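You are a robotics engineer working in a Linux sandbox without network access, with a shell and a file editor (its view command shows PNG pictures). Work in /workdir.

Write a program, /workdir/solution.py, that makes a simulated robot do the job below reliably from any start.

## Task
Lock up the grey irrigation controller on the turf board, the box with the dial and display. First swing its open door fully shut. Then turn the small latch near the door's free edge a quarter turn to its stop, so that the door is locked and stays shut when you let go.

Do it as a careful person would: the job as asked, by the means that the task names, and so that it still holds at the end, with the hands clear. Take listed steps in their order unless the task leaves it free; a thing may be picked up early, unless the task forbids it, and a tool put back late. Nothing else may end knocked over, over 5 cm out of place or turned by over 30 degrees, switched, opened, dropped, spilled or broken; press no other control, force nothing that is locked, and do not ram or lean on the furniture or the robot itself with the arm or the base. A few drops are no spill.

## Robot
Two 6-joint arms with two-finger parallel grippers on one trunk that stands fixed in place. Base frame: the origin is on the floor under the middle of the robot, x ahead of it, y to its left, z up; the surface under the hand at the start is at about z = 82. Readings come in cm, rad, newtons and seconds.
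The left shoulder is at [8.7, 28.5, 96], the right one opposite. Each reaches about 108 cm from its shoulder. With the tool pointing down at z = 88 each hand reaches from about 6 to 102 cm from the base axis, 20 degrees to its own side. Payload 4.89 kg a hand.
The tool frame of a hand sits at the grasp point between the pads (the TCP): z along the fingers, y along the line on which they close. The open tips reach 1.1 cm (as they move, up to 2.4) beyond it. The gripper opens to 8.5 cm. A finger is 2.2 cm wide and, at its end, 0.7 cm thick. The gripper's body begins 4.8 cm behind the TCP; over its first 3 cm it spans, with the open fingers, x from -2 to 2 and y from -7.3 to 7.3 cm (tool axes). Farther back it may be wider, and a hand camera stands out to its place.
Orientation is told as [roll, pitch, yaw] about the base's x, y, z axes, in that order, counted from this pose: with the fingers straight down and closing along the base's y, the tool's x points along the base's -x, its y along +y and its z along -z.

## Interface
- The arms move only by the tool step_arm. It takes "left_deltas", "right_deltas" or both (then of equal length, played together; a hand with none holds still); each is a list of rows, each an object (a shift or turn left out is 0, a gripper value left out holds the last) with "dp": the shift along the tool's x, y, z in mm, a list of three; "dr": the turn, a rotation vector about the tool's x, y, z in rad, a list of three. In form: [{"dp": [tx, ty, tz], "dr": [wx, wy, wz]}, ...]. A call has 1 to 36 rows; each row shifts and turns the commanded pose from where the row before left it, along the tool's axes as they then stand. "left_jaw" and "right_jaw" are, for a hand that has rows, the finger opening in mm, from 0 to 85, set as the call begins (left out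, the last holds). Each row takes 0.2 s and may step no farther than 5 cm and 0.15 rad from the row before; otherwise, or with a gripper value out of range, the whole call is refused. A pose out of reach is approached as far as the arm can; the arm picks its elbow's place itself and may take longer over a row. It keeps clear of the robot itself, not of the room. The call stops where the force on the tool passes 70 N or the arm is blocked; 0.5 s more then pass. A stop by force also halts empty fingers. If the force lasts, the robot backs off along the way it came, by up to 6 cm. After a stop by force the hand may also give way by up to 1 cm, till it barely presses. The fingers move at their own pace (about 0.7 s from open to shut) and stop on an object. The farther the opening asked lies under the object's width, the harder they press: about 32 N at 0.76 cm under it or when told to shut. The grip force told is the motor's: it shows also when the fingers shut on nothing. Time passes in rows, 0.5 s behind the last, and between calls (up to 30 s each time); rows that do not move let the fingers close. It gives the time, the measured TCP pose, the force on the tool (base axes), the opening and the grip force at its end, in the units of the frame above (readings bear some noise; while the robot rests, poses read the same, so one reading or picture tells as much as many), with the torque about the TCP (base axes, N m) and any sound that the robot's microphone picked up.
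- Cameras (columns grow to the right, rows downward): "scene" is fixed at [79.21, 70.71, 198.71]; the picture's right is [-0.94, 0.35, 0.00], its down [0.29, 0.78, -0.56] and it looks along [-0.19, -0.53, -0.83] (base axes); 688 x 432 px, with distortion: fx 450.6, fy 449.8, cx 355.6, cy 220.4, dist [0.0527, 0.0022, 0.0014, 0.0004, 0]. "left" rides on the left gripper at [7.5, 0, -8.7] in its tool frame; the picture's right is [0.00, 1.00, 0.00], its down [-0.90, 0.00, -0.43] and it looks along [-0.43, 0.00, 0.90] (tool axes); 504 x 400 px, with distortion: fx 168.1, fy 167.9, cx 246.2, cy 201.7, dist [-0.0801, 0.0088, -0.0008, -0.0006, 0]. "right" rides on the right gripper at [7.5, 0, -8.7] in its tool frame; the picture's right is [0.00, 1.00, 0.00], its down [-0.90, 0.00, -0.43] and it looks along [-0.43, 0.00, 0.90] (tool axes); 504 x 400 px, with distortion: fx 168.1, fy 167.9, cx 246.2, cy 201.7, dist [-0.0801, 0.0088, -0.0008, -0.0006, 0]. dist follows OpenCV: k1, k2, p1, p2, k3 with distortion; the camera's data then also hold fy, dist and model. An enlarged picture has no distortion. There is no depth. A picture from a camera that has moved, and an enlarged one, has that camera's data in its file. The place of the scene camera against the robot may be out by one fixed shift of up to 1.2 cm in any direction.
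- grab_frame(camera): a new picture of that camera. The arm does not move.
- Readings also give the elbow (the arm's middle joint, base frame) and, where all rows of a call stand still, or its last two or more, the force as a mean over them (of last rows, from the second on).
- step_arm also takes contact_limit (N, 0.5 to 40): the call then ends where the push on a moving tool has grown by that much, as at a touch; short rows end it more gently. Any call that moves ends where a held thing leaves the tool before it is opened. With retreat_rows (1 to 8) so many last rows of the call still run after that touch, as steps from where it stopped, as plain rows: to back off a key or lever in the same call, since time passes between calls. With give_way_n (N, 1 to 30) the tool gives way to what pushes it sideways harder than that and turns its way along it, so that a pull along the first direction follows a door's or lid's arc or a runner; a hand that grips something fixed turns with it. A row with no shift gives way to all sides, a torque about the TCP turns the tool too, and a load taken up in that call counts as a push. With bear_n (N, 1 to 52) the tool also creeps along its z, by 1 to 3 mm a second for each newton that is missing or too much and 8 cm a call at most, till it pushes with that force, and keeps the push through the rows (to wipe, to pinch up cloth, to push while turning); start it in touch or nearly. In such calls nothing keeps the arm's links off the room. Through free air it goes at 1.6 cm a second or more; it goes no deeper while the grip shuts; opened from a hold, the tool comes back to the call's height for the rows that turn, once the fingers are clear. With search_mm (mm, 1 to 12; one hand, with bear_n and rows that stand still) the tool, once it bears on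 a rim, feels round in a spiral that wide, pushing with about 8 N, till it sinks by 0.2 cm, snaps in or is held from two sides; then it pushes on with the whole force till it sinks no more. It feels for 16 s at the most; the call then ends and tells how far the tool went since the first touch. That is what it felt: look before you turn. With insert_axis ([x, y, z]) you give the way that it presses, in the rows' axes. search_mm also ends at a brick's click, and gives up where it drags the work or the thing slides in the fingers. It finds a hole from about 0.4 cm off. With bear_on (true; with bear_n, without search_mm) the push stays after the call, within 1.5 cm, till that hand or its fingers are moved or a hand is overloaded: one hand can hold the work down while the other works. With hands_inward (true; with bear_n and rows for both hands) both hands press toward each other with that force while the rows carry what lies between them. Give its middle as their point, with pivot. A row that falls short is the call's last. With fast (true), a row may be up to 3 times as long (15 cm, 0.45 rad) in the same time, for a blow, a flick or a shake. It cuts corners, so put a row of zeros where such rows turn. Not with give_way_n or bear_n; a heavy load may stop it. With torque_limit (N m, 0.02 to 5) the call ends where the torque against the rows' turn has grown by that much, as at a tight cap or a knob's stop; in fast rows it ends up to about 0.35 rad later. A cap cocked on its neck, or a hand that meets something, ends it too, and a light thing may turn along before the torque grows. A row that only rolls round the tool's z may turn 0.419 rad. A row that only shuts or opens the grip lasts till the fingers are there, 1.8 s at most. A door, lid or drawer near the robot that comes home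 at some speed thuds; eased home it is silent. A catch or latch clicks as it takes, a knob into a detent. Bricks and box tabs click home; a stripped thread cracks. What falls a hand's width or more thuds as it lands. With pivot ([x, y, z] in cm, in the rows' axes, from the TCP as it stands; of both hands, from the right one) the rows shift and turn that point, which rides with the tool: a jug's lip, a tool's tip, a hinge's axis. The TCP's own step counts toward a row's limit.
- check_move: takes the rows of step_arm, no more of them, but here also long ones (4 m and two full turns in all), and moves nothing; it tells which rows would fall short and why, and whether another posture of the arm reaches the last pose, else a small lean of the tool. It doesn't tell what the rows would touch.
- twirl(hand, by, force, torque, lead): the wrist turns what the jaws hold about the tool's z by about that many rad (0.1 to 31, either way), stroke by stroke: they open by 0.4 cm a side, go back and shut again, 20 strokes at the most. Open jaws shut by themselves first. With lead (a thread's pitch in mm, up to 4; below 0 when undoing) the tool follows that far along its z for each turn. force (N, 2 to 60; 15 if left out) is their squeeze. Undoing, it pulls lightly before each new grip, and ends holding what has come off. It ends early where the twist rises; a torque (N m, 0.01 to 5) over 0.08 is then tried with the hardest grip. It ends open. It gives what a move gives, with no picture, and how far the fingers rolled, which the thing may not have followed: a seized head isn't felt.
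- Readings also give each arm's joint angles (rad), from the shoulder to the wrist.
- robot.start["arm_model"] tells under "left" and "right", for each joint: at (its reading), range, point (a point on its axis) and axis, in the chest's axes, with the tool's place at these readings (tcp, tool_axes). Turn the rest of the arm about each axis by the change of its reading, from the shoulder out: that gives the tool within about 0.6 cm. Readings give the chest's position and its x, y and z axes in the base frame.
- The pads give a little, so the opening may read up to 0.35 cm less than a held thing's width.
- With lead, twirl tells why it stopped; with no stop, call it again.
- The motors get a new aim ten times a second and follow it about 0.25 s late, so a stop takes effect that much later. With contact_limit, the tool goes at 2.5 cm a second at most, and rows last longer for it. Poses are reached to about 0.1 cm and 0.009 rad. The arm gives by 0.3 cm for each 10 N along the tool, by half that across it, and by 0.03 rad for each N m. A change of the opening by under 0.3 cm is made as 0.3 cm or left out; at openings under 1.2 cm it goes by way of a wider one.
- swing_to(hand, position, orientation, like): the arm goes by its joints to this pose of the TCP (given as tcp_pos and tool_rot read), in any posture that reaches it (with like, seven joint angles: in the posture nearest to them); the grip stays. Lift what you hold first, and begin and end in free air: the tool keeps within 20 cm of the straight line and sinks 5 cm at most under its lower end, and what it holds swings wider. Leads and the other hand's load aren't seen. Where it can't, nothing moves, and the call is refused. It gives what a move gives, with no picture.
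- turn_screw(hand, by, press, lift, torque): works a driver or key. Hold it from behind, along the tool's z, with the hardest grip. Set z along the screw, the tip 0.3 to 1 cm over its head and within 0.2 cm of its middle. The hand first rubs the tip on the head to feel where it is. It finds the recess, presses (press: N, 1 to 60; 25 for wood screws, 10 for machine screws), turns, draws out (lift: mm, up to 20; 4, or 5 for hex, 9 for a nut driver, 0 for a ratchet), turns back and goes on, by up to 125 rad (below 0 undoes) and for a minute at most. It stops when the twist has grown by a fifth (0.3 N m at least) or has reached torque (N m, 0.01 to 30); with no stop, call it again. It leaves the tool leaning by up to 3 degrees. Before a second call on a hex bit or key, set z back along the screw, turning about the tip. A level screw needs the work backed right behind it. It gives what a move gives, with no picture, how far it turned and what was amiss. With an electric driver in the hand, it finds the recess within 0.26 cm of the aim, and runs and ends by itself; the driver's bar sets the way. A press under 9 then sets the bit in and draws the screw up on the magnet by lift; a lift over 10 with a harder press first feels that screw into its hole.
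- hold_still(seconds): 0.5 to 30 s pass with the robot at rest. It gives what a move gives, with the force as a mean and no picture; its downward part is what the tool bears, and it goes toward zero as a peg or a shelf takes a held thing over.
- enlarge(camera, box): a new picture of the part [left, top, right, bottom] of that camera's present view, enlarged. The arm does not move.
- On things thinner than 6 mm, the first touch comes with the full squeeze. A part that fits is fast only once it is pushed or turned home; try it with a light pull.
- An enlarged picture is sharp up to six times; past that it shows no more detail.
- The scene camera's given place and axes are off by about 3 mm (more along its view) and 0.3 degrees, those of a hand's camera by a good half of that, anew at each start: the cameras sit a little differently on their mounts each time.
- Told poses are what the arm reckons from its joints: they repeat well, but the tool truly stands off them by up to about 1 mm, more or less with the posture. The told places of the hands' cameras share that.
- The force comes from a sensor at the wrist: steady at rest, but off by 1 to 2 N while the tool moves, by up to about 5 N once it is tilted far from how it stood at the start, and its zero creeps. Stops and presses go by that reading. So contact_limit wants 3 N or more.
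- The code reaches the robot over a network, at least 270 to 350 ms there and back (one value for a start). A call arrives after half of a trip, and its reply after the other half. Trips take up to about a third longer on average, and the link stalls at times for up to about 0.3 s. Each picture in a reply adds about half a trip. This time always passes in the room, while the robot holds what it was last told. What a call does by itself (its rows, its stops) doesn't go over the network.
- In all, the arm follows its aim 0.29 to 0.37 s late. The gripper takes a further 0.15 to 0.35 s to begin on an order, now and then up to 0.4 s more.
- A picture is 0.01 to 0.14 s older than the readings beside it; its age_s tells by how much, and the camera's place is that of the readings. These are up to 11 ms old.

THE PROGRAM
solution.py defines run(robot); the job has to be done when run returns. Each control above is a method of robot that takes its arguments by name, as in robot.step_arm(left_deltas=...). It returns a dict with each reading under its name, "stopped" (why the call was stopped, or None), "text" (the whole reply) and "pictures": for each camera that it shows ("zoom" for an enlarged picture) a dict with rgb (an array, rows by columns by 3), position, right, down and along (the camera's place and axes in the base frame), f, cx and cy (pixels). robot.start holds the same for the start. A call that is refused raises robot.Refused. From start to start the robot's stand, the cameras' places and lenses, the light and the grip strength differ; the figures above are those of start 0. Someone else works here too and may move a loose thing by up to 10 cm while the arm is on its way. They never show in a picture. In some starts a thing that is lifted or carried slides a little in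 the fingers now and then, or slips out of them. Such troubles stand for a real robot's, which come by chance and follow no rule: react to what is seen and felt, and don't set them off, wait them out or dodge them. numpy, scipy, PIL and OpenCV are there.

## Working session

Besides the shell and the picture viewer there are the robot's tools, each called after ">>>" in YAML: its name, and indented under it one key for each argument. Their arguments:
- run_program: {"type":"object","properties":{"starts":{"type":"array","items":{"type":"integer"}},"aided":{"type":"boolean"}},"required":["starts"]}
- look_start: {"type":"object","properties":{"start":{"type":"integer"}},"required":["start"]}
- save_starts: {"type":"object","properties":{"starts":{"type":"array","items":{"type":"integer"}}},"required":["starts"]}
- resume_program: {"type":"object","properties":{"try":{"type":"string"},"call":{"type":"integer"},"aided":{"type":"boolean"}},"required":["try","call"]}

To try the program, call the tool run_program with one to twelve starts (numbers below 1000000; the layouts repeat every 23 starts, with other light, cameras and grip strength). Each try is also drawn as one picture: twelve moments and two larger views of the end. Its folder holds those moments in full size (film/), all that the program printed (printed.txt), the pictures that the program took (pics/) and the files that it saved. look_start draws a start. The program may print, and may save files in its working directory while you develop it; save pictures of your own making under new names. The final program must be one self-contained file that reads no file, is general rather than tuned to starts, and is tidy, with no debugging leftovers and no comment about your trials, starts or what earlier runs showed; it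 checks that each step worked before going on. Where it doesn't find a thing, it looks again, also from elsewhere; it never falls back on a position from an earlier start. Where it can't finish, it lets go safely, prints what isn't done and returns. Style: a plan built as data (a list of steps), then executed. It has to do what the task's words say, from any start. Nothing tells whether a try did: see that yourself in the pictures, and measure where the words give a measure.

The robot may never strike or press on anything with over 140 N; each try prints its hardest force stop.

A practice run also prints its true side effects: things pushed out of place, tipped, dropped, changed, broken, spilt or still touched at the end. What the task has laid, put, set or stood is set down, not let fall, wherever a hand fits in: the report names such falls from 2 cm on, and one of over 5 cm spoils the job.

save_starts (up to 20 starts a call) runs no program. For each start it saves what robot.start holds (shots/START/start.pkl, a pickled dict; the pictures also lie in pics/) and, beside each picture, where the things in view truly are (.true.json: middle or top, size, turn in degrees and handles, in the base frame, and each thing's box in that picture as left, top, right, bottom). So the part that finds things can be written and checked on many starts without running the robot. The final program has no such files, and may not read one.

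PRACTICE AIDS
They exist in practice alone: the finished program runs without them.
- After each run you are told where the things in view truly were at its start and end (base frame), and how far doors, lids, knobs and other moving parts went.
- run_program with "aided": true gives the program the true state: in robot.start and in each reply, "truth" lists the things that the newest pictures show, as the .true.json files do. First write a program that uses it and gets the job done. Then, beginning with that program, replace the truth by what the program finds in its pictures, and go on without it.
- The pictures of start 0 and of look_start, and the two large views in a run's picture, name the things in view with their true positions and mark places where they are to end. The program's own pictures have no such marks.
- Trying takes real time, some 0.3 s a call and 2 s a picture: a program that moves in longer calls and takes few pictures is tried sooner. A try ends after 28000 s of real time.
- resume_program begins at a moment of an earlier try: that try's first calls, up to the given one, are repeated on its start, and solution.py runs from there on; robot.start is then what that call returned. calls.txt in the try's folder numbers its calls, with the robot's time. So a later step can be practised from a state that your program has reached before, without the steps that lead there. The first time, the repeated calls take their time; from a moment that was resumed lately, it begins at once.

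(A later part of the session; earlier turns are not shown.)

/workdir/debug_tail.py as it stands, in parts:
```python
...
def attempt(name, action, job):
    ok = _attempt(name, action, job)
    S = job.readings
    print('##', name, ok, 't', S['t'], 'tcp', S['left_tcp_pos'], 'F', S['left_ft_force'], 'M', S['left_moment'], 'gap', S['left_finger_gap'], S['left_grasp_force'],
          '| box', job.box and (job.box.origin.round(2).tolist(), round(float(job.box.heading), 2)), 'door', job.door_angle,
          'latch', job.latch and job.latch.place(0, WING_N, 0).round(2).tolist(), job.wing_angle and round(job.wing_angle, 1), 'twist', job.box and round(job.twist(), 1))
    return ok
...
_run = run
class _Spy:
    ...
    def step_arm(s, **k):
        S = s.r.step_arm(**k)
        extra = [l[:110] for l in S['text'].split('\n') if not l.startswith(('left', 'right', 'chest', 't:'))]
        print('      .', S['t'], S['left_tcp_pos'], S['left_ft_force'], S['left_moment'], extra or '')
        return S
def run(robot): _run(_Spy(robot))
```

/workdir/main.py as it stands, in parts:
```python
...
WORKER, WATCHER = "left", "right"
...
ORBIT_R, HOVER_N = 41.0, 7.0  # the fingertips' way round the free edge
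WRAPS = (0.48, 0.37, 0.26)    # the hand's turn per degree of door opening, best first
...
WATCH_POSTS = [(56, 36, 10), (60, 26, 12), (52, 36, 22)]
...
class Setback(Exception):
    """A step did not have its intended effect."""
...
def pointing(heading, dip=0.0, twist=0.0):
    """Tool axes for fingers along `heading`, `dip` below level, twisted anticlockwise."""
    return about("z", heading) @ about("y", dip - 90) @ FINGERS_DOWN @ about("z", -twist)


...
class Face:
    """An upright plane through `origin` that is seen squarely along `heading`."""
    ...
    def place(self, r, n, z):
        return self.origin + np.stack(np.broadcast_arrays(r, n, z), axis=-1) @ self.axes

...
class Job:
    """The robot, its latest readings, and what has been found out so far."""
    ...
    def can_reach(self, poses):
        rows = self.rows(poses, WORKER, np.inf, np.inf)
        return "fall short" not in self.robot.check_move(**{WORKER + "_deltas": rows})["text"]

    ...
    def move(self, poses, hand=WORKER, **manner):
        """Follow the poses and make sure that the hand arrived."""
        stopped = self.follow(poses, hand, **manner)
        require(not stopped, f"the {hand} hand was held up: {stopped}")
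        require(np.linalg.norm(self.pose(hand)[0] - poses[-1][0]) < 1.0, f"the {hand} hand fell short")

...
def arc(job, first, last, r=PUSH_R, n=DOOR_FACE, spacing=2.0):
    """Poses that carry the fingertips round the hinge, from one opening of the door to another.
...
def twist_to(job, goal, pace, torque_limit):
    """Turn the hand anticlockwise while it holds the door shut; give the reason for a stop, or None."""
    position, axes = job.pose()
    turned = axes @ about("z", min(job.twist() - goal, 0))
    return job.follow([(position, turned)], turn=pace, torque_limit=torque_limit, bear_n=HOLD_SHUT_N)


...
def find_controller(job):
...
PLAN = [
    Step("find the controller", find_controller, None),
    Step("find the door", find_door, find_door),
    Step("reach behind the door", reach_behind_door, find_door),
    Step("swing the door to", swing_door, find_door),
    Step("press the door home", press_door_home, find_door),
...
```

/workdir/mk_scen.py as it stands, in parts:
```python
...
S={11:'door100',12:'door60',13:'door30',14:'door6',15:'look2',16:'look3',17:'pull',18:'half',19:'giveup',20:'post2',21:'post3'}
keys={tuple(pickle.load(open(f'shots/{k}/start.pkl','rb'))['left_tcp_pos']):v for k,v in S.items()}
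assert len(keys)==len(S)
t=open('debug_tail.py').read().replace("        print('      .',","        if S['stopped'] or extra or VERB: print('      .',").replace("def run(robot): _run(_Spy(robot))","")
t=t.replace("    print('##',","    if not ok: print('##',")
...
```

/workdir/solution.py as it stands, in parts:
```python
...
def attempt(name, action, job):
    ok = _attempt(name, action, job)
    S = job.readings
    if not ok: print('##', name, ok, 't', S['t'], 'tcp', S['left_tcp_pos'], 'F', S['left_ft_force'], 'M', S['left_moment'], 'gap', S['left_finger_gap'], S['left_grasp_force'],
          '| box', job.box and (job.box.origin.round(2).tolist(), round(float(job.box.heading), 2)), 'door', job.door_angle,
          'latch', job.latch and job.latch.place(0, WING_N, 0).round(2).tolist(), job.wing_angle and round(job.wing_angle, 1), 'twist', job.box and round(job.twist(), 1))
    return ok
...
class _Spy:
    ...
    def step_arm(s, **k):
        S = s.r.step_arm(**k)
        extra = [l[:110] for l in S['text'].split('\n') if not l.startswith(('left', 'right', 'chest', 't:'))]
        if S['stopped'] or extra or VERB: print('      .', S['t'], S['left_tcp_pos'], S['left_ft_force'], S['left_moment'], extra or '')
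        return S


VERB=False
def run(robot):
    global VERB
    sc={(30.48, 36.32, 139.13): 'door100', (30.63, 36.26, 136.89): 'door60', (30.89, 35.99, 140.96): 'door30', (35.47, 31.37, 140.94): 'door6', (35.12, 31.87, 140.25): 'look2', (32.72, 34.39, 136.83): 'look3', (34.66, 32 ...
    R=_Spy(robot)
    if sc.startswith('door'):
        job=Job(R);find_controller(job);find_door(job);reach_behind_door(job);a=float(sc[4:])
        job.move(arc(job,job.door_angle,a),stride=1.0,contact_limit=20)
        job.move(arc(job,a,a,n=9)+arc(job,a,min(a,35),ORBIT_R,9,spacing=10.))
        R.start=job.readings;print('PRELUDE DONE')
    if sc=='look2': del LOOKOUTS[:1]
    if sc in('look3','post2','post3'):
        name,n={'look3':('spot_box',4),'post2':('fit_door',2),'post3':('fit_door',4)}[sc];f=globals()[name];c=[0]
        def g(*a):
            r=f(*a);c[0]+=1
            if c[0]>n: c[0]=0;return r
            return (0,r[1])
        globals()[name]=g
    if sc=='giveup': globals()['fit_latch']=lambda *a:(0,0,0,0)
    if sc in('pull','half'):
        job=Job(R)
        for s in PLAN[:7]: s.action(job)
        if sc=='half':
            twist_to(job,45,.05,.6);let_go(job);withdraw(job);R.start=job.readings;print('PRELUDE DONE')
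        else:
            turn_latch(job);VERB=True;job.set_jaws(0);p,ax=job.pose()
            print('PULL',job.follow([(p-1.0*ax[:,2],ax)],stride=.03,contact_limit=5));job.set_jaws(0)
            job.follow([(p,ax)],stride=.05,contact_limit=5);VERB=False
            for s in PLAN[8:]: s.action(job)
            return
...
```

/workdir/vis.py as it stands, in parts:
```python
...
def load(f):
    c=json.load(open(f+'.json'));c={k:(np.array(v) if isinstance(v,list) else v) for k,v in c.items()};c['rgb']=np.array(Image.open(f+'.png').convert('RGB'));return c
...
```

>>> run_program:
  starts: [7,11,12,13,14,15,16,17,18,19,20,21]

```text
start 7: the program ran to its end; ended at 125 s after 42 calls; force stops 0; side effects: none; picture: runs/010_start7/film.png
truly, at the start (base frame, cm): controller door middle [79.1, 38.5, 127.7], turned to 140.3 degrees (shut 0.0, open 165.0); door latch middle [71.8, 48.4, 125.8], turned to 0.0 degrees (shut 90.0, open 0.0)
truly, at the end (base frame, cm): controller door middle [86.1, 10.9, 127.7], turned to 0.0 degrees (shut 0.0, open 165.0); door latch middle [85.4, -1.5, 125.8], turned to 90.0 degrees (shut 90.0, open 0.0); rain bypass switch middle [93.8, -17.5, 133.8], slid to -0.0 (shut 0.0, open 1.3); receiver antenna middle [93.4, -10.5, 139.9], turned to 0.0 degrees (shut 0.0, open 90.0); station one bleed lever middle [85.6, -40.8, 110.6], turned to 0.0 degrees (shut 0.0, open 90.0); station one diaphragm stem middle [86.4, -43.0, 112.5], slid to -0.0 (shut 0.0, open 0.6)
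truly, parts that move: controller door turns from 0 (shut) to 165 (open) degrees: 140.3 at the start, -0 to 140.3 on the way, 0 at the end; door latch turns from 90 (shut) to 0 (open) degrees: 0 at the start, 0 to 90 on the way, 90 at the end; minus button slides from 0 (shut) to 2 (open) mm: -0 at the start, -0 to -0 on the way, -0 at the end; controller dial turns from 0 (shut) to 315 (open) degrees: 0 at the start, 0 to 0 on the way, 0 at the end; rain bypass switch slides from 0 (shut) to 13 (open) mm: -0 at the start, -0 to -0 on the way, -0 at the end; station one bleed lever turns from 0 (shut) to 90 (open) degrees: 0 at the start, 0 to 0 on the way, 0 at the end; station one diaphragm stem slides from 0 (shut) to 6 (open) mm: -0 at the start, -0 to -0 on the way, -0 at the end; program slider slides from 0 (shut) to 20 (open) mm: 0 at the start, 0 to 0 on the way, 0 at the end
SCENARIO none
    spot_box [0.981, ([87.61, 26.43, 128.07], 0.0)]
    fit_box [0.981, ([87.8, 26.09, 128.08], 0.78)]
    fit_box [0.968, ([87.95, 26.09, 128.07], 0.45)]
    fit_door [0.969, 139.5]
    fit_door [0.876, 12.0]
      . 69.8 [83.22, -1.39, 120.61] [-2.1, -1.4, 3.2] [-0.02, 0.29, 0.2] ['stopped in row 18 (left hand): the force on the tool changed by as much as was asked; the commanded pose now l']
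    fit_latch [0.801, 27.496, -2.221, 0.539]
    fit_latch [0.824, 27.359, -2.216, -0.46]
      . 110.3 [82.38, -1.21, 125.77] [-2.0, 0.1, 2.0] [0.2, 0.17, 0.11] ['stopped in row 15 (left hand): the torque grew by the amount asked; the commanded pose is now the measured one']
    fit_latch [0.741, 27.377, -2.225, 89.887]
    fit_door [0.88, 0.0]
The door is shut and its latch is turned to the stop.

start 11: the program ran to its end; ended at 162 s after 58 calls; force stops 0; side effects: none; picture: runs/010_start11/film.png
truly, at the start (base frame, cm): controller door middle [84.1, 43.5, 127.7], turned to 140.3 degrees (shut 0.0, open 165.0); door latch middle [76.8, 53.4, 125.8], turned to 0.0 degrees (shut 90.0, open 0.0)
truly, at the end (base frame, cm): controller door middle [91.1, 15.9, 127.7], turned to 0.0 degrees (shut 0.0, open 165.0); door latch middle [90.4, 3.5, 125.8], turned to 90.0 degrees (shut 90.0, open 0.0); rain sensor test pin middle [96.4, -19.0, 146.5], slid to -0.0 (shut 0.0, open 0.4); receiver antenna middle [98.4, -5.5, 139.9], turned to 0.0 degrees (shut 0.0, open 90.0); rain bypass switch middle [98.8, -12.5, 133.8], slid to -0.0 (shut 0.0, open 1.3)
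truly, parts that move: controller door turns from 0 (shut) to 165 (open) degrees: 140.3 at the start, -0 to 140.3 on the way, 0 at the end; door latch turns from 90 (shut) to 0 (open) degrees: 0 at the start, 0 to 90 on the way, 90 at the end; rain sensor test pin slides from 0 (shut) to 4 (open) mm: -0 at the start, -0 to -0 on the way, -0 at the end; rain bypass switch slides from 0 (shut) to 13 (open) mm: -0 at the start, -0 to -0 on the way, -0 at the end; minus button slides from 0 (shut) to 2 (open) mm: -0 at the start, -0 to -0 on the way, -0 at the end; program slider slides from 0 (shut) to 20 (open) mm: 0 at the start, 0 to 0 on the way, 0 at the end; plus button slides from 0 (shut) to 2 (open) mm: -0 at the start, -0 to -0 on the way, -0 at the end; next button slides from 0 (shut) to 2 (open) mm: -0 at the start, -0 to -0 on the way, -0 at the end
SCENARIO door100
    spot_box [0.972, ([93.73, 30.31, 128.23], 0.0)]
    fit_box [0.979, ([92.35, 30.96, 128.22], -1.18)]
    fit_box [0.968, ([92.12, 30.87, 128.23], -0.22)]
    fit_door [0.972, 140.0]
PRELUDE DONE
    spot_box [0.974, ([90.61, 31.51, 127.91], 0.0)]
    fit_box [0.98, ([92.31, 30.93, 128.19], -0.92)]
    fit_box [0.968, ([92.15, 30.86, 128.21], -0.22)]
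    fit_door [0.951, 97.5]
    fit_door [0.868, 12.5]
      . 107.7 [88.12, 3.32, 120.81] [0.0, 1.1, -0.2] [0.0, -0.1, -0.26] ['stopped in row 27 (left hand): the force on the tool changed by as much as was asked; the commanded pose now l']
    fit_latch [0.817, 27.367, -2.258, 0.214]
    fit_latch [0.861, 27.305, -2.295, 0.204]
      . 148.0 [87.21, 3.62, 125.93] [0.4, 1.3, -0.2] [0.03, -0.09, -0.17] ['stopped in row 15 (left hand): the torque grew by the amount asked; the commanded pose is now the measured one']
    fit_latch [0.772, 27.272, -2.296, 89.949]
    fit_door [0.867, 1.0]
The door is shut and its latch is turned to the stop.

start 12: the program ran to its end; ended at 187 s after 81 calls; force stops 0; side effects: none; picture: runs/010_start12/film.png
truly, at the start (base frame, cm): controller door middle [79.1, 43.5, 127.7], turned to 140.3 degrees (shut 0.0, open 165.0); door latch middle [71.8, 53.4, 125.8], turned to 0.0 degrees (shut 90.0, open 0.0)
truly, at the end (base frame, cm): controller door middle [86.1, 15.9, 127.7], turned to 0.0 degrees (shut 0.0, open 165.0); door latch middle [85.4, 3.5, 125.8], turned to 90.0 degrees (shut 90.0, open 0.0); rain sensor test pin middle [91.4, -19.0, 146.5], slid to -0.0 (shut 0.0, open 0.4); receiver antenna middle [93.4, -5.5, 139.9], turned to 0.0 degrees (shut 0.0, open 90.0); rain bypass switch middle [93.8, -12.5, 133.8], slid to -0.0 (shut 0.0, open 1.3); station one bleed lever middle [85.6, -35.8, 110.6], turned to 0.0 degrees (shut 0.0, open 90.0); station one diaphragm stem middle [86.4, -38.0, 112.5], slid to -0.0 (shut 0.0, open 0.6)
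truly, parts that move: controller door turns from 0 (shut) to 165 (open) degrees: 140.3 at the start, -0 to 140.3 on the way, 0 at the end; door latch turns from 90 (shut) to 0 (open) degrees: 0 at the start, 0 to 90 on the way, 90 at the end; plus button slides from 0 (shut) to 2 (open) mm: -0 at the start, -0 to -0 on the way, -0 at the end; minus button slides from 0 (shut) to 2 (open) mm: -0 at the start, -0 to -0 on the way, -0 at the end; program slider slides from 0 (shut) to 20 (open) mm: 0 at the start, 0 to 0 on the way, 0 at the end; next button slides from 0 (shut) to 2 (open) mm: -0 at the start, -0 to -0 on the way, -0 at the end; rain sensor test pin slides from 0 (shut) to 4 (open) mm: -0 at the start, -0 to -0 on the way, -0 at the end; station one bleed lever turns from 0 (shut) to 90 (open) degrees: 0 at the start, 0 to 0 on the way, 0 at the end
SCENARIO door60
    spot_box [0.978, ([87.54, 31.11, 128.0], 0.0)]
    fit_box [0.979, ([87.33, 31.26, 128.05], 0.39)]
    fit_box [0.966, ([87.31, 31.22, 128.04], 0.59)]
    fit_door [0.975, 139.5]
PRELUDE DONE
    spot_box [0.811, ([109.27, 41.15, 110.28], -30.0)]
    fit_box [0.621, ([111.47, 41.07, 111.87], -33.83)]
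    fit_box [0.55, ([112.13, 41.26, 111.4], -33.73)]
    spot_box [0.973, ([86.75, 30.97, 128.02], 0.0)]
    fit_box [0.623, ([86.65, 30.57, 127.86], -1.54)]
    fit_box [0.602, ([86.54, 30.58, 127.93], -0.99)]
    spot_box [0.844, ([102.88, 37.66, 110.27], -30.0)]
    fit_box [0.583, ([83.72, 38.95, 108.5], 15.15)]
    fit_box [0.615, ([72.61, 41.75, 113.61], 15.78)]
    spot_box [0.808, ([101.21, 27.63, 127.25], -30.0)]
    fit_box [0.587, ([101.76, 27.18, 127.26], -33.32)]
    fit_box [0.507, ([101.85, 27.56, 127.22], -30.83)]
    spot_box [0.976, ([85.88, 29.81, 127.3], 0.0)]
    fit_box [0.866, ([87.26, 31.37, 127.99], 0.1)]
    fit_box [0.859, ([87.08, 31.25, 128.01], 0.84)]
    fit_door [0.939, 59.0]
    fit_door [0.876, 12.5]
      . 134.5 [83.17, 3.63, 120.53] [0.2, -3.7, -0.8] [-0.01, -0.11, 0.5] ['stopped in row 24 (left hand): the force on the tool changed by as much as was asked; the commanded pose now l']
    fit_latch [0.824, 27.422, -2.029, 0.471]
    fit_latch [0.862, 27.404, -2.173, 0.054]
      . 173.6 [82.3, 3.66, 125.88] [0.5, -4.1, -0.9] [0.14, -0.11, 0.47] ['stopped in row 15 (left hand): the torque grew by the amount asked; the commanded pose is now the measured one']
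    fit_latch [0.783, 27.398, -2.17, 90.061]
    fit_door [0.882, 0.5]
The door is shut and its latch is turned to the stop.

start 13: the program ran to its end; ended at 101 s after 52 calls; force stops 0; side effects: none; picture: runs/010_start13/film.png
truly, at the start (base frame, cm): controller door middle [79.1, 38.5, 127.7], turned to 140.3 degrees (shut 0.0, open 165.0); door latch middle [71.8, 48.4, 125.8], turned to 0.0 degrees (shut 90.0, open 0.0)
truly, at the end (base frame, cm): controller door middle [78.6, 13.8, 127.7], turned to 30.5 degrees (shut 0.0, open 165.0); door latch middle [71.9, 3.5, 125.8], turned to 0.0 degrees (shut 90.0, open 0.0); sponge middle [49.5, -28.0, 83.6]; controller dial middle [87.4, 1.9, 133.4], turned to 0.0 degrees (shut 0.0, open 315.0); station one bleed lever middle [85.6, -40.8, 110.6], turned to 0.0 degrees (shut 0.0, open 90.0)
truly, parts that move: controller door turns from 0 (shut) to 165 (open) degrees: 140.3 at the start, 30.5 to 140.3 on the way, 30.5 at the end; door latch turns from 90 (shut) to 0 (open) degrees: 0 at the start, 0 to 0 on the way, 0 at the end; controller dial turns from 0 (shut) to 315 (open) degrees: 0 at the start, 0 to 0 on the way, 0 at the end; minus button slides from 0 (shut) to 2 (open) mm: -0 at the start, -0 to -0 on the way, -0 at the end; rain sensor test pin slides from 0 (shut) to 4 (open) mm: -0 at the start, -0 to -0 on the way, -0 at the end; plus button slides from 0 (shut) to 2 (open) mm: -0 at the start, -0 to -0 on the way, -0 at the end; next button slides from 0 (shut) to 2 (open) mm: -0 at the start, -0 to -0 on the way, -0 at the end; controller start button slides from 0 (shut) to 2 (open) mm: -0 at the start, -0 to -0 on the way, -0 at the end
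SCENARIO door30
    spot_box [0.971, ([87.52, 25.65, 128.1], 0.0)]
    fit_box [0.978, ([87.56, 25.74, 128.06], -0.3)]
    fit_box [0.962, ([87.72, 25.73, 128.07], -0.57)]
    fit_door [0.956, 139.0]
PRELUDE DONE
    spot_box [0.843, ([141.54, 29.8, 103.38], -30.0)]
    fit_box [0.659, ([85.77, 18.24, 108.37], 83.54)]
    fit_box [0.609, ([85.53, 18.24, 109.16], 83.37)]
    spot_box [0.84, ([123.16, 12.5, 79.02], 15.0)]
    fit_box [0.669, ([121.47, 11.8, 76.37], 18.23)]
    fit_box [0.632, ([123.62, 12.43, 75.91], 14.17)]
    spot_box [0.847, ([86.8, 34.44, 116.34], -15.0)]
    fit_box [0.812, ([86.87, 34.4, 115.92], -15.3)]
    fit_box [0.756, ([88.14, 34.19, 115.62], -18.22)]
    spot_box [0.837, ([102.15, 39.05, 109.31], -15.0)]
    fit_box [0.795, ([86.63, 34.34, 113.26], 1.96)]
    fit_box [0.749, ([84.84, 34.36, 114.87], 3.97)]
    spot_box [0.846, ([98.93, 13.05, 87.41], 0.0)]
    fit_box [0.415, ([98.52, 12.96, 87.47], 0.1)]
    fit_box [0.388, ([98.32, 12.57, 87.32], 0.23)]
    spot_box [0.842, ([115.83, 41.32, 101.8], -15.0)]
    fit_box [0.529, ([125.49, 38.55, 99.21], -37.5)]
    fit_box [0.56, ([130.69, 43.12, 97.29], -35.58)]
Could not find the controller: no box with a dial and a display is in sight.
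## find the controller False t 94.3 tcp [47.95, 14.98, 146.04] F [-1.0, 2.0, -0.7] M [0.0, 0.01, -0.22] gap 0.0 16.1 | box None door None latch None None twist None
Not done: find the controller; find the door; reach behind the door; swing the door to; press the door home; find the latch; grip the latch; turn the latch to its stop; let go of the latch; check that the door is locked; take the hand clear.

start 14: the program ran to its end; ended at 106 s after 53 calls; force stops 0; side effects: none; picture: runs/010_start14/film.png
truly, at the start (base frame, cm): controller door middle [84.1, 43.5, 127.7], turned to 140.3 degrees (shut 0.0, open 165.0); door latch middle [76.8, 53.4, 125.8], turned to 0.0 degrees (shut 90.0, open 0.0)
truly, at the end (base frame, cm): controller door middle [89.2, 16.2, 127.7], turned to 7.2 degrees (shut 0.0, open 165.0); door latch middle [87.0, 4.1, 125.8], turned to 0.0 degrees (shut 90.0, open 0.0)
truly, parts that move: controller door turns from 0 (shut) to 165 (open) degrees: 140.3 at the start, 7.2 to 140.3 on the way, 7.2 at the end; door latch turns from 90 (shut) to 0 (open) degrees: 0 at the start, 0 to 0 on the way, 0 at the end; rain sensor test pin slides from 0 (shut) to 4 (open) mm: -0 at the start, -0 to -0 on the way, -0 at the end; minus button slides from 0 (shut) to 2 (open) mm: -0 at the start, -0 to -0 on the way, -0 at the end; plus button slides from 0 (shut) to 2 (open) mm: -0 at the start, -0 to -0 on the way, -0 at the end; next button slides from 0 (shut) to 2 (open) mm: -0 at the start, -0 to -0 on the way, -0 at the end; controller start button slides from 0 (shut) to 2 (open) mm: -0 at the start, -0 to -0 on the way, -0 at the end; controller dial turns from 0 (shut) to 315 (open) degrees: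 0 at the start, 0 to 0 on the way, 0 at the end
SCENARIO door6
    spot_box [0.972, ([90.53, 31.51, 127.82], 0.0)]
    fit_box [0.98, ([92.05, 30.96, 128.01], -0.58)]
    fit_box [0.969, ([91.84, 30.88, 128.01], 0.28)]
    fit_door [0.98, 141.0]
PRELUDE DONE
    spot_box [0.834, ([104.59, 38.89, 113.2], 0.0)]
    fit_box [0.721, ([103.13, 38.81, 113.09], 2.35)]
    fit_box [0.671, ([103.39, 38.78, 112.98], 1.1)]
    spot_box [0.837, ([107.39, 15.16, 87.81], 15.0)]
    fit_box [0.731, ([107.67, 15.07, 86.27], 7.71)]
    fit_box [0.679, ([107.2, 15.22, 86.93], 6.43)]
    spot_box [0.831, ([119.46, 32.92, 105.99], 0.0)]
    fit_box [0.698, ([117.17, 33.01, 105.84], 4.12)]
    fit_box [0.701, ([92.54, 38.0, 114.07], 14.05)]
    spot_box [0.825, ([120.76, 50.91, 103.9], 0.0)]
    fit_box [0.707, ([108.32, 33.14, 106.73], 28.0)]
    fit_box [0.651, ([107.87, 32.9, 106.6], 28.97)]
    spot_box [0.831, ([106.74, 20.93, 86.14], 0.0)]
    fit_box [0.408, ([105.86, 20.67, 86.16], 1.7)]
    fit_box [0.381, ([105.05, 19.77, 86.61], 0.13)]
    spot_box [0.834, ([129.27, 50.24, 99.44], 0.0)]
    fit_box [0.455, ([134.66, 52.55, 91.47], 32.86)]
    fit_box [0.419, ([131.9, 50.74, 91.9], 36.76)]
Could not find the controller: no box with a dial and a display is in sight.
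## find the controller False t 99.3 tcp [47.93, 14.98, 146.0] F [-2.7, 0.1, -4.6] M [-0.02, -0.66, -0.06] gap 0.0 29.1 | box None door None latch None None twist None
Not done: find the controller; find the door; reach behind the door; swing the door to; press the door home; find the latch; grip the latch; turn the latch to its stop; let go of the latch; check that the door is locked; take the hand clear.

start 15: the program ran to its end; ended at 127 s after 43 calls; force stops 0; side effects: none; picture: runs/010_start15/film.png
truly, at the start (base frame, cm): controller door middle [79.1, 43.5, 127.7], turned to 140.3 degrees (shut 0.0, open 165.0); door latch middle [71.8, 53.4, 125.8], turned to 0.0 degrees (shut 90.0, open 0.0)
truly, at the end (base frame, cm): controller door middle [86.1, 15.9, 127.7], turned to 0.0 degrees (shut 0.0, open 165.0); door latch middle [85.4, 3.5, 125.8], turned to 90.0 degrees (shut 90.0, open 0.0); rain sensor test pin middle [91.4, -19.0, 146.5], slid to -0.0 (shut 0.0, open 0.4); receiver antenna middle [93.4, -5.5, 139.9], turned to 0.0 degrees (shut 0.0, open 90.0); rain bypass switch middle [93.8, -12.5, 133.8], slid to -0.0 (shut 0.0, open 1.3); station one bleed lever middle [85.6, -35.8, 110.6], turned to 0.0 degrees (shut 0.0, open 90.0); station one diaphragm stem middle [86.4, -38.0, 112.5], slid to -0.0 (shut 0.0, open 0.6)
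truly, parts that move: controller door turns from 0 (shut) to 165 (open) degrees: 140.3 at the start, -0 to 140.3 on the way, 0 at the end; door latch turns from 90 (shut) to 0 (open) degrees: 0 at the start, 0 to 90 on the way, 90 at the end; rain sensor test pin slides from 0 (shut) to 4 (open) mm: -0 at the start, -0 to -0 on the way, -0 at the end; rain bypass switch slides from 0 (shut) to 13 (open) mm: -0 at the start, -0 to -0 on the way, -0 at the end; station one bleed lever turns from 0 (shut) to 90 (open) degrees: 0 at the start, 0 to 0 on the way, 0 at the end; station one diaphragm stem slides from 0 (shut) to 6 (open) mm: -0 at the start, -0 to -0 on the way, -0 at the end; minus button slides from 0 (shut) to 2 (open) mm: -0 at the start, -0 to -0 on the way, -0 at the end; plus button slides from 0 (shut) to 2 (open) mm: -0 at the start, -0 to -0 on the way, -0 at the end
SCENARIO look2
    spot_box [0.975, ([86.8, 31.69, 127.77], 0.0)]
    fit_box [0.982, ([86.8, 31.21, 128.05], 0.78)]
    fit_box [0.97, ([86.96, 31.2, 128.02], 0.57)]
    fit_door [0.978, 141.0]
    fit_door [0.848, 12.5]
      . 71.8 [83.16, 3.56, 120.57] [-0.4, 0.7, -0.1] [-0.16, -0.01, -0.2] ['stopped in row 26 (left hand): the force on the tool changed by as much as was asked; the commanded pose now l']
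    fit_latch [0.821, 27.672, -2.149, 0.31]
    fit_latch [0.868, 27.593, -2.213, -0.307]
      . 113.0 [82.3, 3.53, 125.85] [-0.2, 1.8, -0.2] [-0.05, -0.03, -0.22] ['stopped in row 15 (left hand): the torque grew by the amount asked; the commanded pose is now the measured one']
    fit_latch [0.768, 27.567, -2.225, 89.054]
    fit_door [0.849, 1.0]
The door is shut and its latch is turned to the stop.

start 16: the program ran to its end; ended at 140 s after 49 calls; force stops 0; side effects: none; picture: runs/010_start16/film.png
truly, at the start (base frame, cm): controller door middle [79.1, 38.5, 127.7], turned to 140.3 degrees (shut 0.0, open 165.0); door latch middle [71.8, 48.4, 125.8], turned to 0.0 degrees (shut 90.0, open 0.0)
truly, at the end (base frame, cm): controller door middle [86.1, 10.9, 127.7], turned to 0.0 degrees (shut 0.0, open 165.0); door latch middle [85.4, -1.5, 125.8], turned to 90.0 degrees (shut 90.0, open 0.0); rain sensor test pin middle [91.4, -24.0, 146.5], slid to -0.0 (shut 0.0, open 0.4); receiver antenna middle [93.4, -10.5, 139.9], turned to 0.0 degrees (shut 0.0, open 90.0); rain bypass switch middle [93.8, -17.5, 133.8], slid to -0.0 (shut 0.0, open 1.3); station one bleed lever middle [85.6, -40.8, 110.6], turned to 0.0 degrees (shut 0.0, open 90.0); station one diaphragm stem middle [86.4, -43.0, 112.5], slid to -0.0 (shut 0.0, open 0.6); sensor cord middle [93.1, -11.3, 119.7]
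truly, parts that move: controller door turns from 0 (shut) to 165 (open) degrees: 140.3 at the start, -0 to 140.3 on the way, 0 at the end; door latch turns from 90 (shut) to 0 (open) degrees: 0 at the start, 0 to 90 on the way, 90 at the end; minus button slides from 0 (shut) to 2 (open) mm: -0 at the start, -0 to -0 on the way, -0 at the end; controller dial turns from 0 (shut) to 315 (open) degrees: 0 at the start, 0 to 0 on the way, 0 at the end; station one bleed lever turns from 0 (shut) to 90 (open) degrees: 0 at the start, 0 to 0 on the way, 0 at the end; plus button slides from 0 (shut) to 2 (open) mm: -0 at the start, -0 to -0 on the way, -0 at the end; next button slides from 0 (shut) to 2 (open) mm: -0 at the start, -0 to -0 on the way, -0 at the end; controller start button slides from 0 (shut) to 2 (open) mm: -0 at the start, -0 to -0 on the way, -0 at the end
SCENARIO look3
    spot_box [0.977, ([87.4, 26.58, 128.06], 0.0)]
    spot_box [0.982, ([86.8, 25.49, 128.03], 0.0)]
    spot_box [0.976, ([86.72, 26.87, 128.35], 0.0)]
    spot_box [0.975, ([89.09, 25.91, 127.79], 0.0)]
    spot_box [0.974, ([85.71, 24.3, 127.9], 0.0)]
    fit_box [0.978, ([87.18, 26.04, 128.3], 1.04)]
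    fit_box [0.963, ([87.3, 26.02, 128.26], 1.04)]
    fit_door [0.98, 141.5]
    fit_door [0.902, 11.5]
      . 88.0 [83.21, -1.49, 120.79] [0.5, -0.3, 3.0] [0.0, 0.51, -0.03] ['stopped in row 21 (left hand): the force on the tool changed by as much as was asked; the commanded pose now l']
    fit_latch [0.826, 27.372, -2.404, 0.247]
    fit_latch [0.832, 27.018, -2.407, 0.831]
      . 126.6 [82.4, -1.27, 125.83] [0.3, -0.9, 3.1] [0.13, 0.45, -0.04] ['stopped in row 16 (left hand): the torque grew by the amount asked; the commanded pose is now the measured one']
    fit_latch [0.758, 27.006, -2.405, 89.738]
    fit_door [0.906, 0.0]
The door is shut and its latch is turned to the stop.

start 17: the program ran to its end; ended at 132 s after 45 calls; force stops 0; side effects: none; picture: runs/010_start17/film.png
truly, at the start (base frame, cm): controller door middle [84.1, 43.6, 127.7], turned to 140.3 degrees (shut 0.0, open 165.0); door latch middle [76.8, 53.4, 125.8], turned to 0.0 degrees (shut 90.0, open 0.0)
truly, at the end (base frame, cm): controller door middle [91.1, 15.9, 127.7], turned to 0.0 degrees (shut 0.0, open 165.0); door latch middle [90.4, 3.6, 125.8], turned to 90.0 degrees (shut 90.0, open 0.0); rain sensor test pin middle [96.4, -19.0, 146.5], slid to -0.0 (shut 0.0, open 0.4); receiver antenna middle [98.4, -5.5, 139.9], turned to 0.0 degrees (shut 0.0, open 90.0); rain bypass switch middle [98.9, -12.5, 133.8], slid to -0.0 (shut 0.0, open 1.3); station one bleed lever middle [90.6, -35.8, 110.6], turned to 0.0 degrees (shut 0.0, open 90.0); station one diaphragm stem middle [91.4, -38.0, 112.5], slid to -0.0 (shut 0.0, open 0.6)
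truly, parts that move: controller door turns from 0 (shut) to 165 (open) degrees: 140.3 at the start, -0 to 140.3 on the way, 0 at the end; door latch turns from 90 (shut) to 0 (open) degrees: 0 at the start, 0 to 90 on the way, 90 at the end; rain sensor test pin slides from 0 (shut) to 4 (open) mm: -0 at the start, -0 to -0 on the way, -0 at the end; station one bleed lever turns from 0 (shut) to 90 (open) degrees: 0 at the start, 0 to 0 on the way, 0 at the end; station one diaphragm stem slides from 0 (shut) to 6 (open) mm: -0 at the start, -0 to -0 on the way, -0 at the end; minus button slides from 0 (shut) to 2 (open) mm: -0 at the start, -0 to -0 on the way, -0 at the end; plus button slides from 0 (shut) to 2 (open) mm: -0 at the start, -0 to -0 on the way, -0 at the end; next button slides from 0 (shut) to 2 (open) mm: -0 at the start, -0 to -0 on the way, -0 at the end
SCENARIO pull
    spot_box [0.974, ([93.78, 30.88, 128.25], 0.0)]
    fit_box [0.979, ([92.52, 30.99, 128.28], 0.3)]
    fit_box [0.967, ([92.5, 30.96, 128.27], 0.48)]
    fit_door [0.977, 140.0]
    fit_door [0.88, 12.0]
      . 69.7 [88.17, 3.51, 120.83] [-2.1, 2.7, -2.1] [-0.04, -0.32, -0.36] ['stopped in row 21 (left hand): the force on the tool changed by as much as was asked; the commanded pose now l']
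    fit_latch [0.816, 27.396, -2.522, 0.059]
    fit_latch [0.856, 27.092, -2.33, 1.027]
      . 108.0 [87.27, 3.78, 125.83] [-1.5, 3.1, -0.8] [0.1, -0.27, -0.22] ['stopped in row 15 (left hand): the torque grew by the amount asked; the commanded pose is now the measured one']
      . 110.2 [87.27, 3.78, 125.83] [-1.2, 2.7, -1.2] [0.09, -0.28, -0.45] 
      . 114.0 [87.08, 3.83, 125.83] [-0.7, 3.1, -1.6] [0.03, -0.24, -0.22] ['stopped in row 15 (left hand): the force on the tool changed by as much as was asked; the commanded pose now l']
PULL stopped in row 15 (left hand): the force on the tool changed by as much as was asked; the commanded pose now lies on the row's line, as far along as the tool got
      . 116.1 [87.08, 3.83, 125.83] [-0.9, 2.6, -1.4] [0.0, -0.35, -0.33] 
      . 117.8 [87.28, 3.79, 125.82] [-1.7, 3.1, -1.5] [0.01, -0.33, 0.07] 
    fit_latch [0.739, 27.094, -2.336, 91.23]
    fit_door [0.876, 0.0]

start 18: the program ran to its end; ended at 157 s after 71 calls; force stops 0; side effects: none; picture: runs/010_start18/film.png
truly, at the start (base frame, cm): controller door middle [79.1, 38.5, 127.7], turned to 140.3 degrees (shut 0.0, open 165.0); door latch middle [71.8, 48.4, 125.8], turned to 0.0 degrees (shut 90.0, open 0.0)
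truly, at the end (base frame, cm): controller door middle [86.1, 10.9, 127.7], turned to 0.0 degrees (shut 0.0, open 165.0); door latch middle [85.4, -1.4, 125.8], turned to 44.5 degrees (shut 90.0, open 0.0); sponge middle [49.5, -28.0, 83.6]; station one bleed lever middle [85.6, -40.8, 110.6], turned to 0.0 degrees (shut 0.0, open 90.0)
truly, parts that move: controller door turns from 0 (shut) to 165 (open) degrees: 140.3 at the start, -0 to 140.3 on the way, 0 at the end; door latch turns from 90 (shut) to 0 (open) degrees: 0 at the start, 0 to 44.5 on the way, 44.5 at the end; minus button slides from 0 (shut) to 2 (open) mm: -0 at the start, -0 to -0 on the way, -0 at the end; controller dial turns from 0 (shut) to 315 (open) degrees: 0 at the start, 0 to 0 on the way, 0 at the end; rain sensor test pin slides from 0 (shut) to 4 (open) mm: -0 at the start, -0 to -0 on the way, -0 at the end; station one bleed lever turns from 0 (shut) to 90 (open) degrees: 0 at the start, 0 to 0 on the way, 0 at the end; station one diaphragm stem slides from 0 (shut) to 6 (open) mm: -0 at the start, -0 to -0 on the way, -0 at the end; plus button slides from 0 (shut) to 2 (open) mm: -0 at the start, -0 to -0 on the way, -0 at the end
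SCENARIO half
    spot_box [0.982, ([87.49, 26.34, 128.09], 0.0)]
    fit_box [0.981, ([87.29, 26.16, 128.29], 0.75)]
    fit_box [0.969, ([87.44, 26.15, 128.27], 0.43)]
    fit_door [0.969, 140.0]
    fit_door [0.917, 12.0]
      . 70.9 [83.13, -1.4, 120.79] [0.4, -2.3, 1.8] [-0.08, 0.16, 0.17] ['stopped in row 22 (left hand): the force on the tool changed by as much as was asked; the commanded pose now l']
    fit_latch [0.835, 27.848, -2.101, 0.288]
    fit_latch [0.84, 27.489, -2.634, -0.106]
PRELUDE DONE
    spot_box [0.835, ([130.13, 30.07, 105.0], 15.0)]
    fit_box [0.693, ([123.99, 29.16, 106.38], 31.95)]
    fit_box [0.642, ([123.66, 28.91, 106.5], 32.77)]
    spot_box [0.836, ([123.0, 12.94, 79.93], 15.0)]
    fit_box [0.661, ([118.37, 12.54, 77.96], 22.59)]
    fit_box [0.641, ([127.43, 13.87, 75.56], 7.93)]
    spot_box [0.832, ([74.79, 37.89, 120.63], 0.0)]
    fit_box [0.592, ([71.37, 37.43, 120.9], 9.37)]
    fit_box [0.553, ([72.2, 37.58, 120.86], 6.84)]
    spot_box [0.84, ([77.94, 31.64, 119.66], 0.0)]
    fit_box [0.776, ([85.02, 33.59, 117.69], -7.15)]
    fit_box [0.729, ([85.78, 33.76, 116.81], -2.67)]
    spot_box [0.835, ([98.68, 13.06, 87.55], 0.0)]
    fit_box [0.411, ([97.89, 12.89, 87.61], 0.85)]
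    fit_box [0.384, ([97.68, 12.68, 87.42], 1.22)]
    spot_box [0.842, ([129.28, 43.32, 96.32], 0.0)]
    fit_box [0.47, ([124.48, 42.22, 92.17], 32.75)]
    fit_box [0.435, ([122.86, 41.35, 92.1], 36.92)]
Could not find the controller: no box with a dial and a display is in sight.
## find the controller False t 149.9 tcp [47.98, 15.01, 145.95] F [1.2, -1.9, 0.4] M [-0.06, 0.07, 0.13] gap 2.61 0.1 | box None door None latch None None twist None
Not done: find the controller; find the door; reach behind the door; swing the door to; press the door home; find the latch; grip the latch; turn the latch to its stop; let go of the latch; check that the door is locked; take the hand clear.

start 19: the program ran to its end; ended at 234 s after 102 calls; force stops 0; side effects: none; picture: runs/010_start19/film.png
truly, at the start (base frame, cm): controller door middle [84.1, 43.5, 127.7], turned to 140.3 degrees (shut 0.0, open 165.0); door latch middle [76.8, 53.4, 125.8], turned to 0.0 degrees (shut 90.0, open 0.0)
truly, at the end (base frame, cm): controller door middle [91.1, 15.9, 127.7], turned to -0.0 degrees (shut 0.0, open 165.0); door latch middle [90.4, 3.6, 125.8], turned to 0.0 degrees (shut 90.0, open 0.0); sensor cord middle [98.1, -6.3, 119.7]; receiver antenna middle [98.4, -5.5, 139.9], turned to 0.0 degrees (shut 0.0, open 90.0); drip timer door middle [92.8, -8.6, 100.7], turned to 0.0 degrees (shut 0.0, open 115.0); rain sensor test pin middle [96.4, -19.0, 146.5], slid to -0.0 (shut 0.0, open 0.4); station one bleed lever middle [90.6, -35.8, 110.6], turned to 0.0 degrees (shut 0.0, open 90.0); station one diaphragm stem middle [91.4, -38.0, 112.5], slid to -0.0 (shut 0.0, open 0.6)
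truly, parts that move: controller door turns from 0 (shut) to 165 (open) degrees: 140.3 at the start, -0 to 140.3 on the way, -0 at the end; door latch turns from 90 (shut) to 0 (open) degrees: 0 at the start, 0 to 0 on the way, 0 at the end; rain sensor test pin slides from 0 (shut) to 4 (open) mm: -0 at the start, -0 to -0 on the way, -0 at the end; station one bleed lever turns from 0 (shut) to 90 (open) degrees: 0 at the start, 0 to 0 on the way, 0 at the end; station one diaphragm stem slides from 0 (shut) to 6 (open) mm: -0 at the start, -0 to -0 on the way, -0 at the end; minus button slides from 0 (shut) to 2 (open) mm: -0 at the start, -0 to -0 on the way, -0 at the end; plus button slides from 0 (shut) to 2 (open) mm: -0 at the start, -0 to -0 on the way, -0 at the end; next button slides from 0 (shut) to 2 (open) mm: -0 at the start, -0 to -0 on the way, -0 at the end
 ([92.54, 30.88, 128.22], 0.29)]
    fit_door [0.969, 141.0]
    fit_door [0.836, 11.0]
      . 71.4 [88.17, 3.36, 120.75] [-4.4, 1.2, -2.6] [0.01, -0.32, -0.16] ['stopped in row 22 (left hand): the force on the tool changed by as much as was asked; the commanded pose now l']
Could not find the latch: the latch can't be made out.
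## find the latch False t 84.5 tcp [80.4, -4.03, 126.0] F [-3.6, 0.8, -2.4] M [0.01, -0.26, -0.11] gap 0.0 33.0 | box ([92.63, 30.88, 128.22], 0.29) door 12.0 latch None None twist -90.2
    fit_door [0.7, 0.0]
      . 108.5 [88.17, 3.33, 120.7] [-4.0, 1.5, -3.2] [-0.01, -0.36, -0.24] ['stopped in row 10 (left hand): the force on the tool changed by as much as was asked; the commanded pose now l']
Could not find the latch: the latch can't be made out.
## find the latch False t 121.3 tcp [80.49, -4.02, 126.01] F [-3.0, 1.4, -3.0] M [-0.02, -0.35, -0.19] gap 0.0 33.1 | box ([92.63, 30.88, 128.22], 0.29) door 0.0 latch None None twist -90.1
    fit_door [0.694, 0.0]
      . 145.1 [88.16, 3.35, 120.76] [-4.3, 1.1, -3.1] [-0.02, -0.38, -0.13] ['stopped in row 10 (left hand): the force on the tool changed by as much as was asked; the commanded pose now l']
Could not find the latch: the latch can't be made out.
## find the latch False t 158.1 tcp [80.53, -4.12, 126.03] F [-3.5, 1.3, -3.1] M [0.0, -0.38, -0.18] gap 0.0 32.7 | box ([92.62, 30.88, 128.22], 0.29) door 0.0 latch None None twist -90.0
    fit_door [0.687, 0.0]
      . 182.4 [88.17, 3.37, 120.75] [-4.1, 1.3, -2.8] [-0.03, -0.3, -0.2] ['stopped in row 10 (left hand): the force on the tool changed by as much as was asked; the commanded pose now l']
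Could not find the latch: the latch can't be made out.
## find the latch False t 195.3 tcp [80.54, -4.18, 126.12] F [-3.4, 1.1, -2.8] M [-0.02, -0.32, -0.14] gap 0.0 32.8 | box ([92.63, 30.88, 128.22], 0.29) door 0.0 latch None None twist -90.1
    fit_door [0.673, 0.0]
      . 219.4 [88.16, 3.39, 120.82] [-3.9, 1.2, -3.1] [-0.02, -0.36, -0.16] ['stopped in row 10 (left hand): the force on the tool changed by as much as was asked; the commanded pose now l']
Could not find the latch: the latch can't be made out.
## find the latch False t 232.5 tcp [80.5, -4.09, 126.06] F [-3.1, 1.0, -2.9] M [0.0, -0.31, -0.16] gap 0.0 32.8 | box ([92.62, 30.88, 128.22], 0.29) door 0.0 latch None None twist -90.2
Not done: find the latch; grip the latch; turn the latch to its stop; let go of the latch; check that the door is locked; take the hand clear.

start 20: the program ran to its end; ended at 141 s after 58 calls; force stops 0; side effects: none; picture: runs/010_start20/film.png
truly, at the start (base frame, cm): controller door middle [84.1, 43.5, 127.7], turned to 140.3 degrees (shut 0.0, open 165.0); door latch middle [76.8, 53.4, 125.8], turned to 0.0 degrees (shut 90.0, open 0.0)
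truly, at the end (base frame, cm): controller door middle [91.1, 15.9, 127.7], turned to 0.0 degrees (shut 0.0, open 165.0); door latch middle [90.4, 3.5, 125.8], turned to 90.0 degrees (shut 90.0, open 0.0); rain sensor test pin middle [96.4, -19.0, 146.5], slid to -0.0 (shut 0.0, open 0.4); rain bypass switch middle [98.8, -12.5, 133.8], slid to -0.0 (shut 0.0, open 1.3); station one bleed lever middle [90.6, -35.8, 110.6], turned to 0.0 degrees (shut 0.0, open 90.0); receiver antenna middle [98.4, -5.5, 139.9], turned to 0.0 degrees (shut 0.0, open 90.0); sensor cord middle [98.1, -6.3, 119.7]; station three bleed lever middle [90.6, -50.8, 110.6], turned to 0.0 degrees (shut 0.0, open 90.0)
truly, parts that move: controller door turns from 0 (shut) to 165 (open) degrees: 140.3 at the start, -0 to 140.3 on the way, 0 at the end; door latch turns from 90 (shut) to 0 (open) degrees: 0 at the start, 0 to 90 on the way, 90 at the end; rain sensor test pin slides from 0 (shut) to 4 (open) mm: -0 at the start, -0 to -0 on the way, -0 at the end; station one diaphragm stem slides from 0 (shut) to 6 (open) mm: -0 at the start, -0 to -0 on the way, -0 at the end; station one bleed lever turns from 0 (shut) to 90 (open) degrees: 0 at the start, 0 to 0 on the way, 0 at the end; receiver antenna turns from 0 (shut) to 90 (open) degrees: 0 at the start, 0 to 0 on the way, 0 at the end; station three bleed lever turns from 0 (shut) to 90 (open) degrees: 0 at the start, 0 to 0 on the way, 0 at the end; minus button slides from 0 (shut) to 2 (open) mm: -0 at the start, -0 to -0 on the way, -0 at the end
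SCENARIO post2
    spot_box [0.973, ([90.45, 31.6, 127.82], 0.0)]
    fit_box [0.976, ([91.95, 30.94, 128.01], 0.04)]
    fit_box [0.965, ([92.15, 30.92, 128.0], -0.04)]
    fit_door [0.977, 140.0]
    fit_door [0.967, 140.5]
    fit_door [0.977, 140.0]
    fit_door [0.886, 12.5]
    fit_door [0.508, 44.0]
    fit_door [0.855, 12.5]
      . 81.3 [88.15, 3.41, 120.56] [-0.9, 1.3, -3.7] [-0.01, -0.61, -0.23] ['stopped in row 26 (left hand): the force on the tool changed by as much as was asked; the commanded pose now l']
    fit_latch [0.821, 27.225, -2.128, 0.294]
    fit_latch [0.866, 27.266, -1.957, 0.374]
      . 120.4 [87.31, 3.78, 125.9] [-0.2, 2.3, -3.6] [0.1, -0.67, -0.18] ['stopped in row 15 (left hand): the torque grew by the amount asked; the commanded pose is now the measured one']
    fit_latch [0.773, 27.263, -1.948, 89.59]
    fit_door [0.867, 1.0]
    fit_door [0.897, 3.5]
    fit_door [0.856, 0.5]
The door is shut and its latch is turned to the stop.

start 21: the program ran to its end; ended at 157 s after 73 calls; force stops 0; side effects: none; picture: runs/010_start21/film.png
truly, at the start (base frame, cm): controller door middle [84.1, 43.6, 127.7], turned to 140.3 degrees (shut 0.0, open 165.0); door latch middle [76.8, 53.4, 125.8], turned to 0.0 degrees (shut 90.0, open 0.0)
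truly, at the end (base frame, cm): controller door middle [91.1, 15.9, 127.7], turned to 0.0 degrees (shut 0.0, open 165.0); door latch middle [90.4, 3.6, 125.8], turned to 90.0 degrees (shut 90.0, open 0.0); rain sensor test pin middle [96.4, -19.0, 146.5], slid to -0.0 (shut 0.0, open 0.4); receiver antenna middle [98.4, -5.5, 139.9], turned to 0.0 degrees (shut 0.0, open 90.0)
truly, parts that move: controller door turns from 0 (shut) to 165 (open) degrees: 140.3 at the start, -0 to 140.3 on the way, 0 at the end; door latch turns from 90 (shut) to 0 (open) degrees: 0 at the start, 0 to 90 on the way, 90 at the end; rain sensor test pin slides from 0 (shut) to 4 (open) mm: -0 at the start, -0 to -0 on the way, -0 at the end; station one diaphragm stem slides from 0 (shut) to 6 (open) mm: -0 at the start, -0 to -0 on the way, -0 at the end; station one bleed lever turns from 0 (shut) to 90 (open) degrees: 0 at the start, 0 to 0 on the way, 0 at the end; receiver antenna turns from 0 (shut) to 90 (open) degrees: 0 at the start, 0 to 0 on the way, 0 at the end; station three bleed lever turns from 0 (shut) to 90 (open) degrees: 0 at the start, 0 to 0 on the way, 0 at the end; controller dial turns from 0 (shut) to 315 (open) degrees: 0 at the start, 0 to 0 on the way, 0 at the end
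SCENARIO post3
    spot_box [0.974, ([93.67, 30.5, 127.73], 0.0)]
    fit_box [0.972, ([92.15, 30.99, 128.02], -0.16)]
    fit_box [0.947, ([92.54, 30.89, 127.97], -0.47)]
    fit_door [0.97, 140.0]
    fit_door [0.97, 141.5]
    fit_door [0.969, 140.5]
    fit_door [0.972, 141.5]
    fit_door [0.968, 140.5]
    fit_door [0.769, 12.0]
    fit_door [0.542, 43.5]
    fit_door [0.762, 11.5]
    fit_door [0.532, 43.5]
    fit_door [0.649, 11.5]
      . 92.0 [88.13, 3.38, 120.45] [-1.6, 2.3, -0.7] [0.12, -0.12, -0.48] ['stopped in row 25 (left hand): the force on the tool changed by as much as was asked; the commanded pose now l']
    fit_latch [0.827, 27.097, -2.115, 0.16]
    fit_latch [0.889, 27.429, -1.994, -0.295]
      . 130.8 [87.28, 3.64, 125.91] [-1.0, 1.7, -1.2] [0.28, -0.1, -0.48] ['stopped in row 15 (left hand): the torque grew by the amount asked; the commanded pose is now the measured one']
    fit_latch [0.774, 27.422, -1.978, 89.647]
    fit_door [0.763, 0.5]
    fit_door [0.894, 3.0]
    fit_door [0.756, 0.0]
    fit_door [0.894, 3.0]
    fit_door [0.66, -1.0]
The door is shut and its latch is turned to the stop.
```

```bash
cd /workdir && cat > mk_scen2.py <<'EOF'
import pickle
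S={22:'stop30',23:'stop75',24:'half',25:'map',26:'stop20'}
keys={tuple(pickle.load(open(f'shots/{k}/start.pkl','rb'))['left_tcp_pos']):v for k,v in S.items()}
assert len(keys)==len(S)
t=open('debug_tail.py').read().replace("        print('      .',","        if S['stopped'] or extra or VERB: print('      .',").replace("def run(robot): _run(_Spy(robot))","").replace("l[:110]","l[:60]")
t=t.replace("    print('##',","    if not ok: print('##',")
t+='''
VERB=False
def run(robot):
    sc=%r.get(tuple(robot.start['left_tcp_pos']),'none');print('SCENARIO',sc)
    R=_Spy(robot)
    def once(i,f):
        old=PLAN[i].action;c=[0]
        def g(job):
            c[0]+=1
            if c[0]>1: return old(job)
            f(job);raise Setback('staged')
        PLAN[i]=PLAN[i]._replace(action=g)
    if sc.startswith('stop'): once(3,lambda job:job.move(arc(job,job.door_angle,float(sc[4:])),stride=1.0,contact_limit=20))
    if sc=='half': once(7,lambda job:twist_to(job,45,.05,.6))
    if sc=='map':
        job=Job(R);find_controller(job)
        print('y:',list(range(6,52,5)))
        for x in (77.6,82.6,87.6,92.6,97.6,102.6):
            row=''
            for y in range(6,52,5):
                job.box=Face(np.array([x,y,128.]),0);a=140;c='-'
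                for i,job.wrap in enumerate(WRAPS):
                    if job.can_reach(arc(job,a-15,a,ORBIT_R,HOVER_N,spacing=10.)+arc(job,a,a,n=HOVER_N)+arc(job,a,0,spacing=10.)): c=str(i);break
                rows=job.rows([(job.box.place(*WATCH_POSTS[0]),pointing(25))],WATCHER,np.inf,np.inf)
                row+=c+('w ' if 'fall short' in robot.check_move(right_deltas=rows)['text'] else '  ')
            print(x,row)
        return
    _run(R)
'''%keys
open('solution.py','w').write(open('main.py').read()+t)
EOF
python mk_scen2.py && python -c "import solution"
```

```text
(no output)
```

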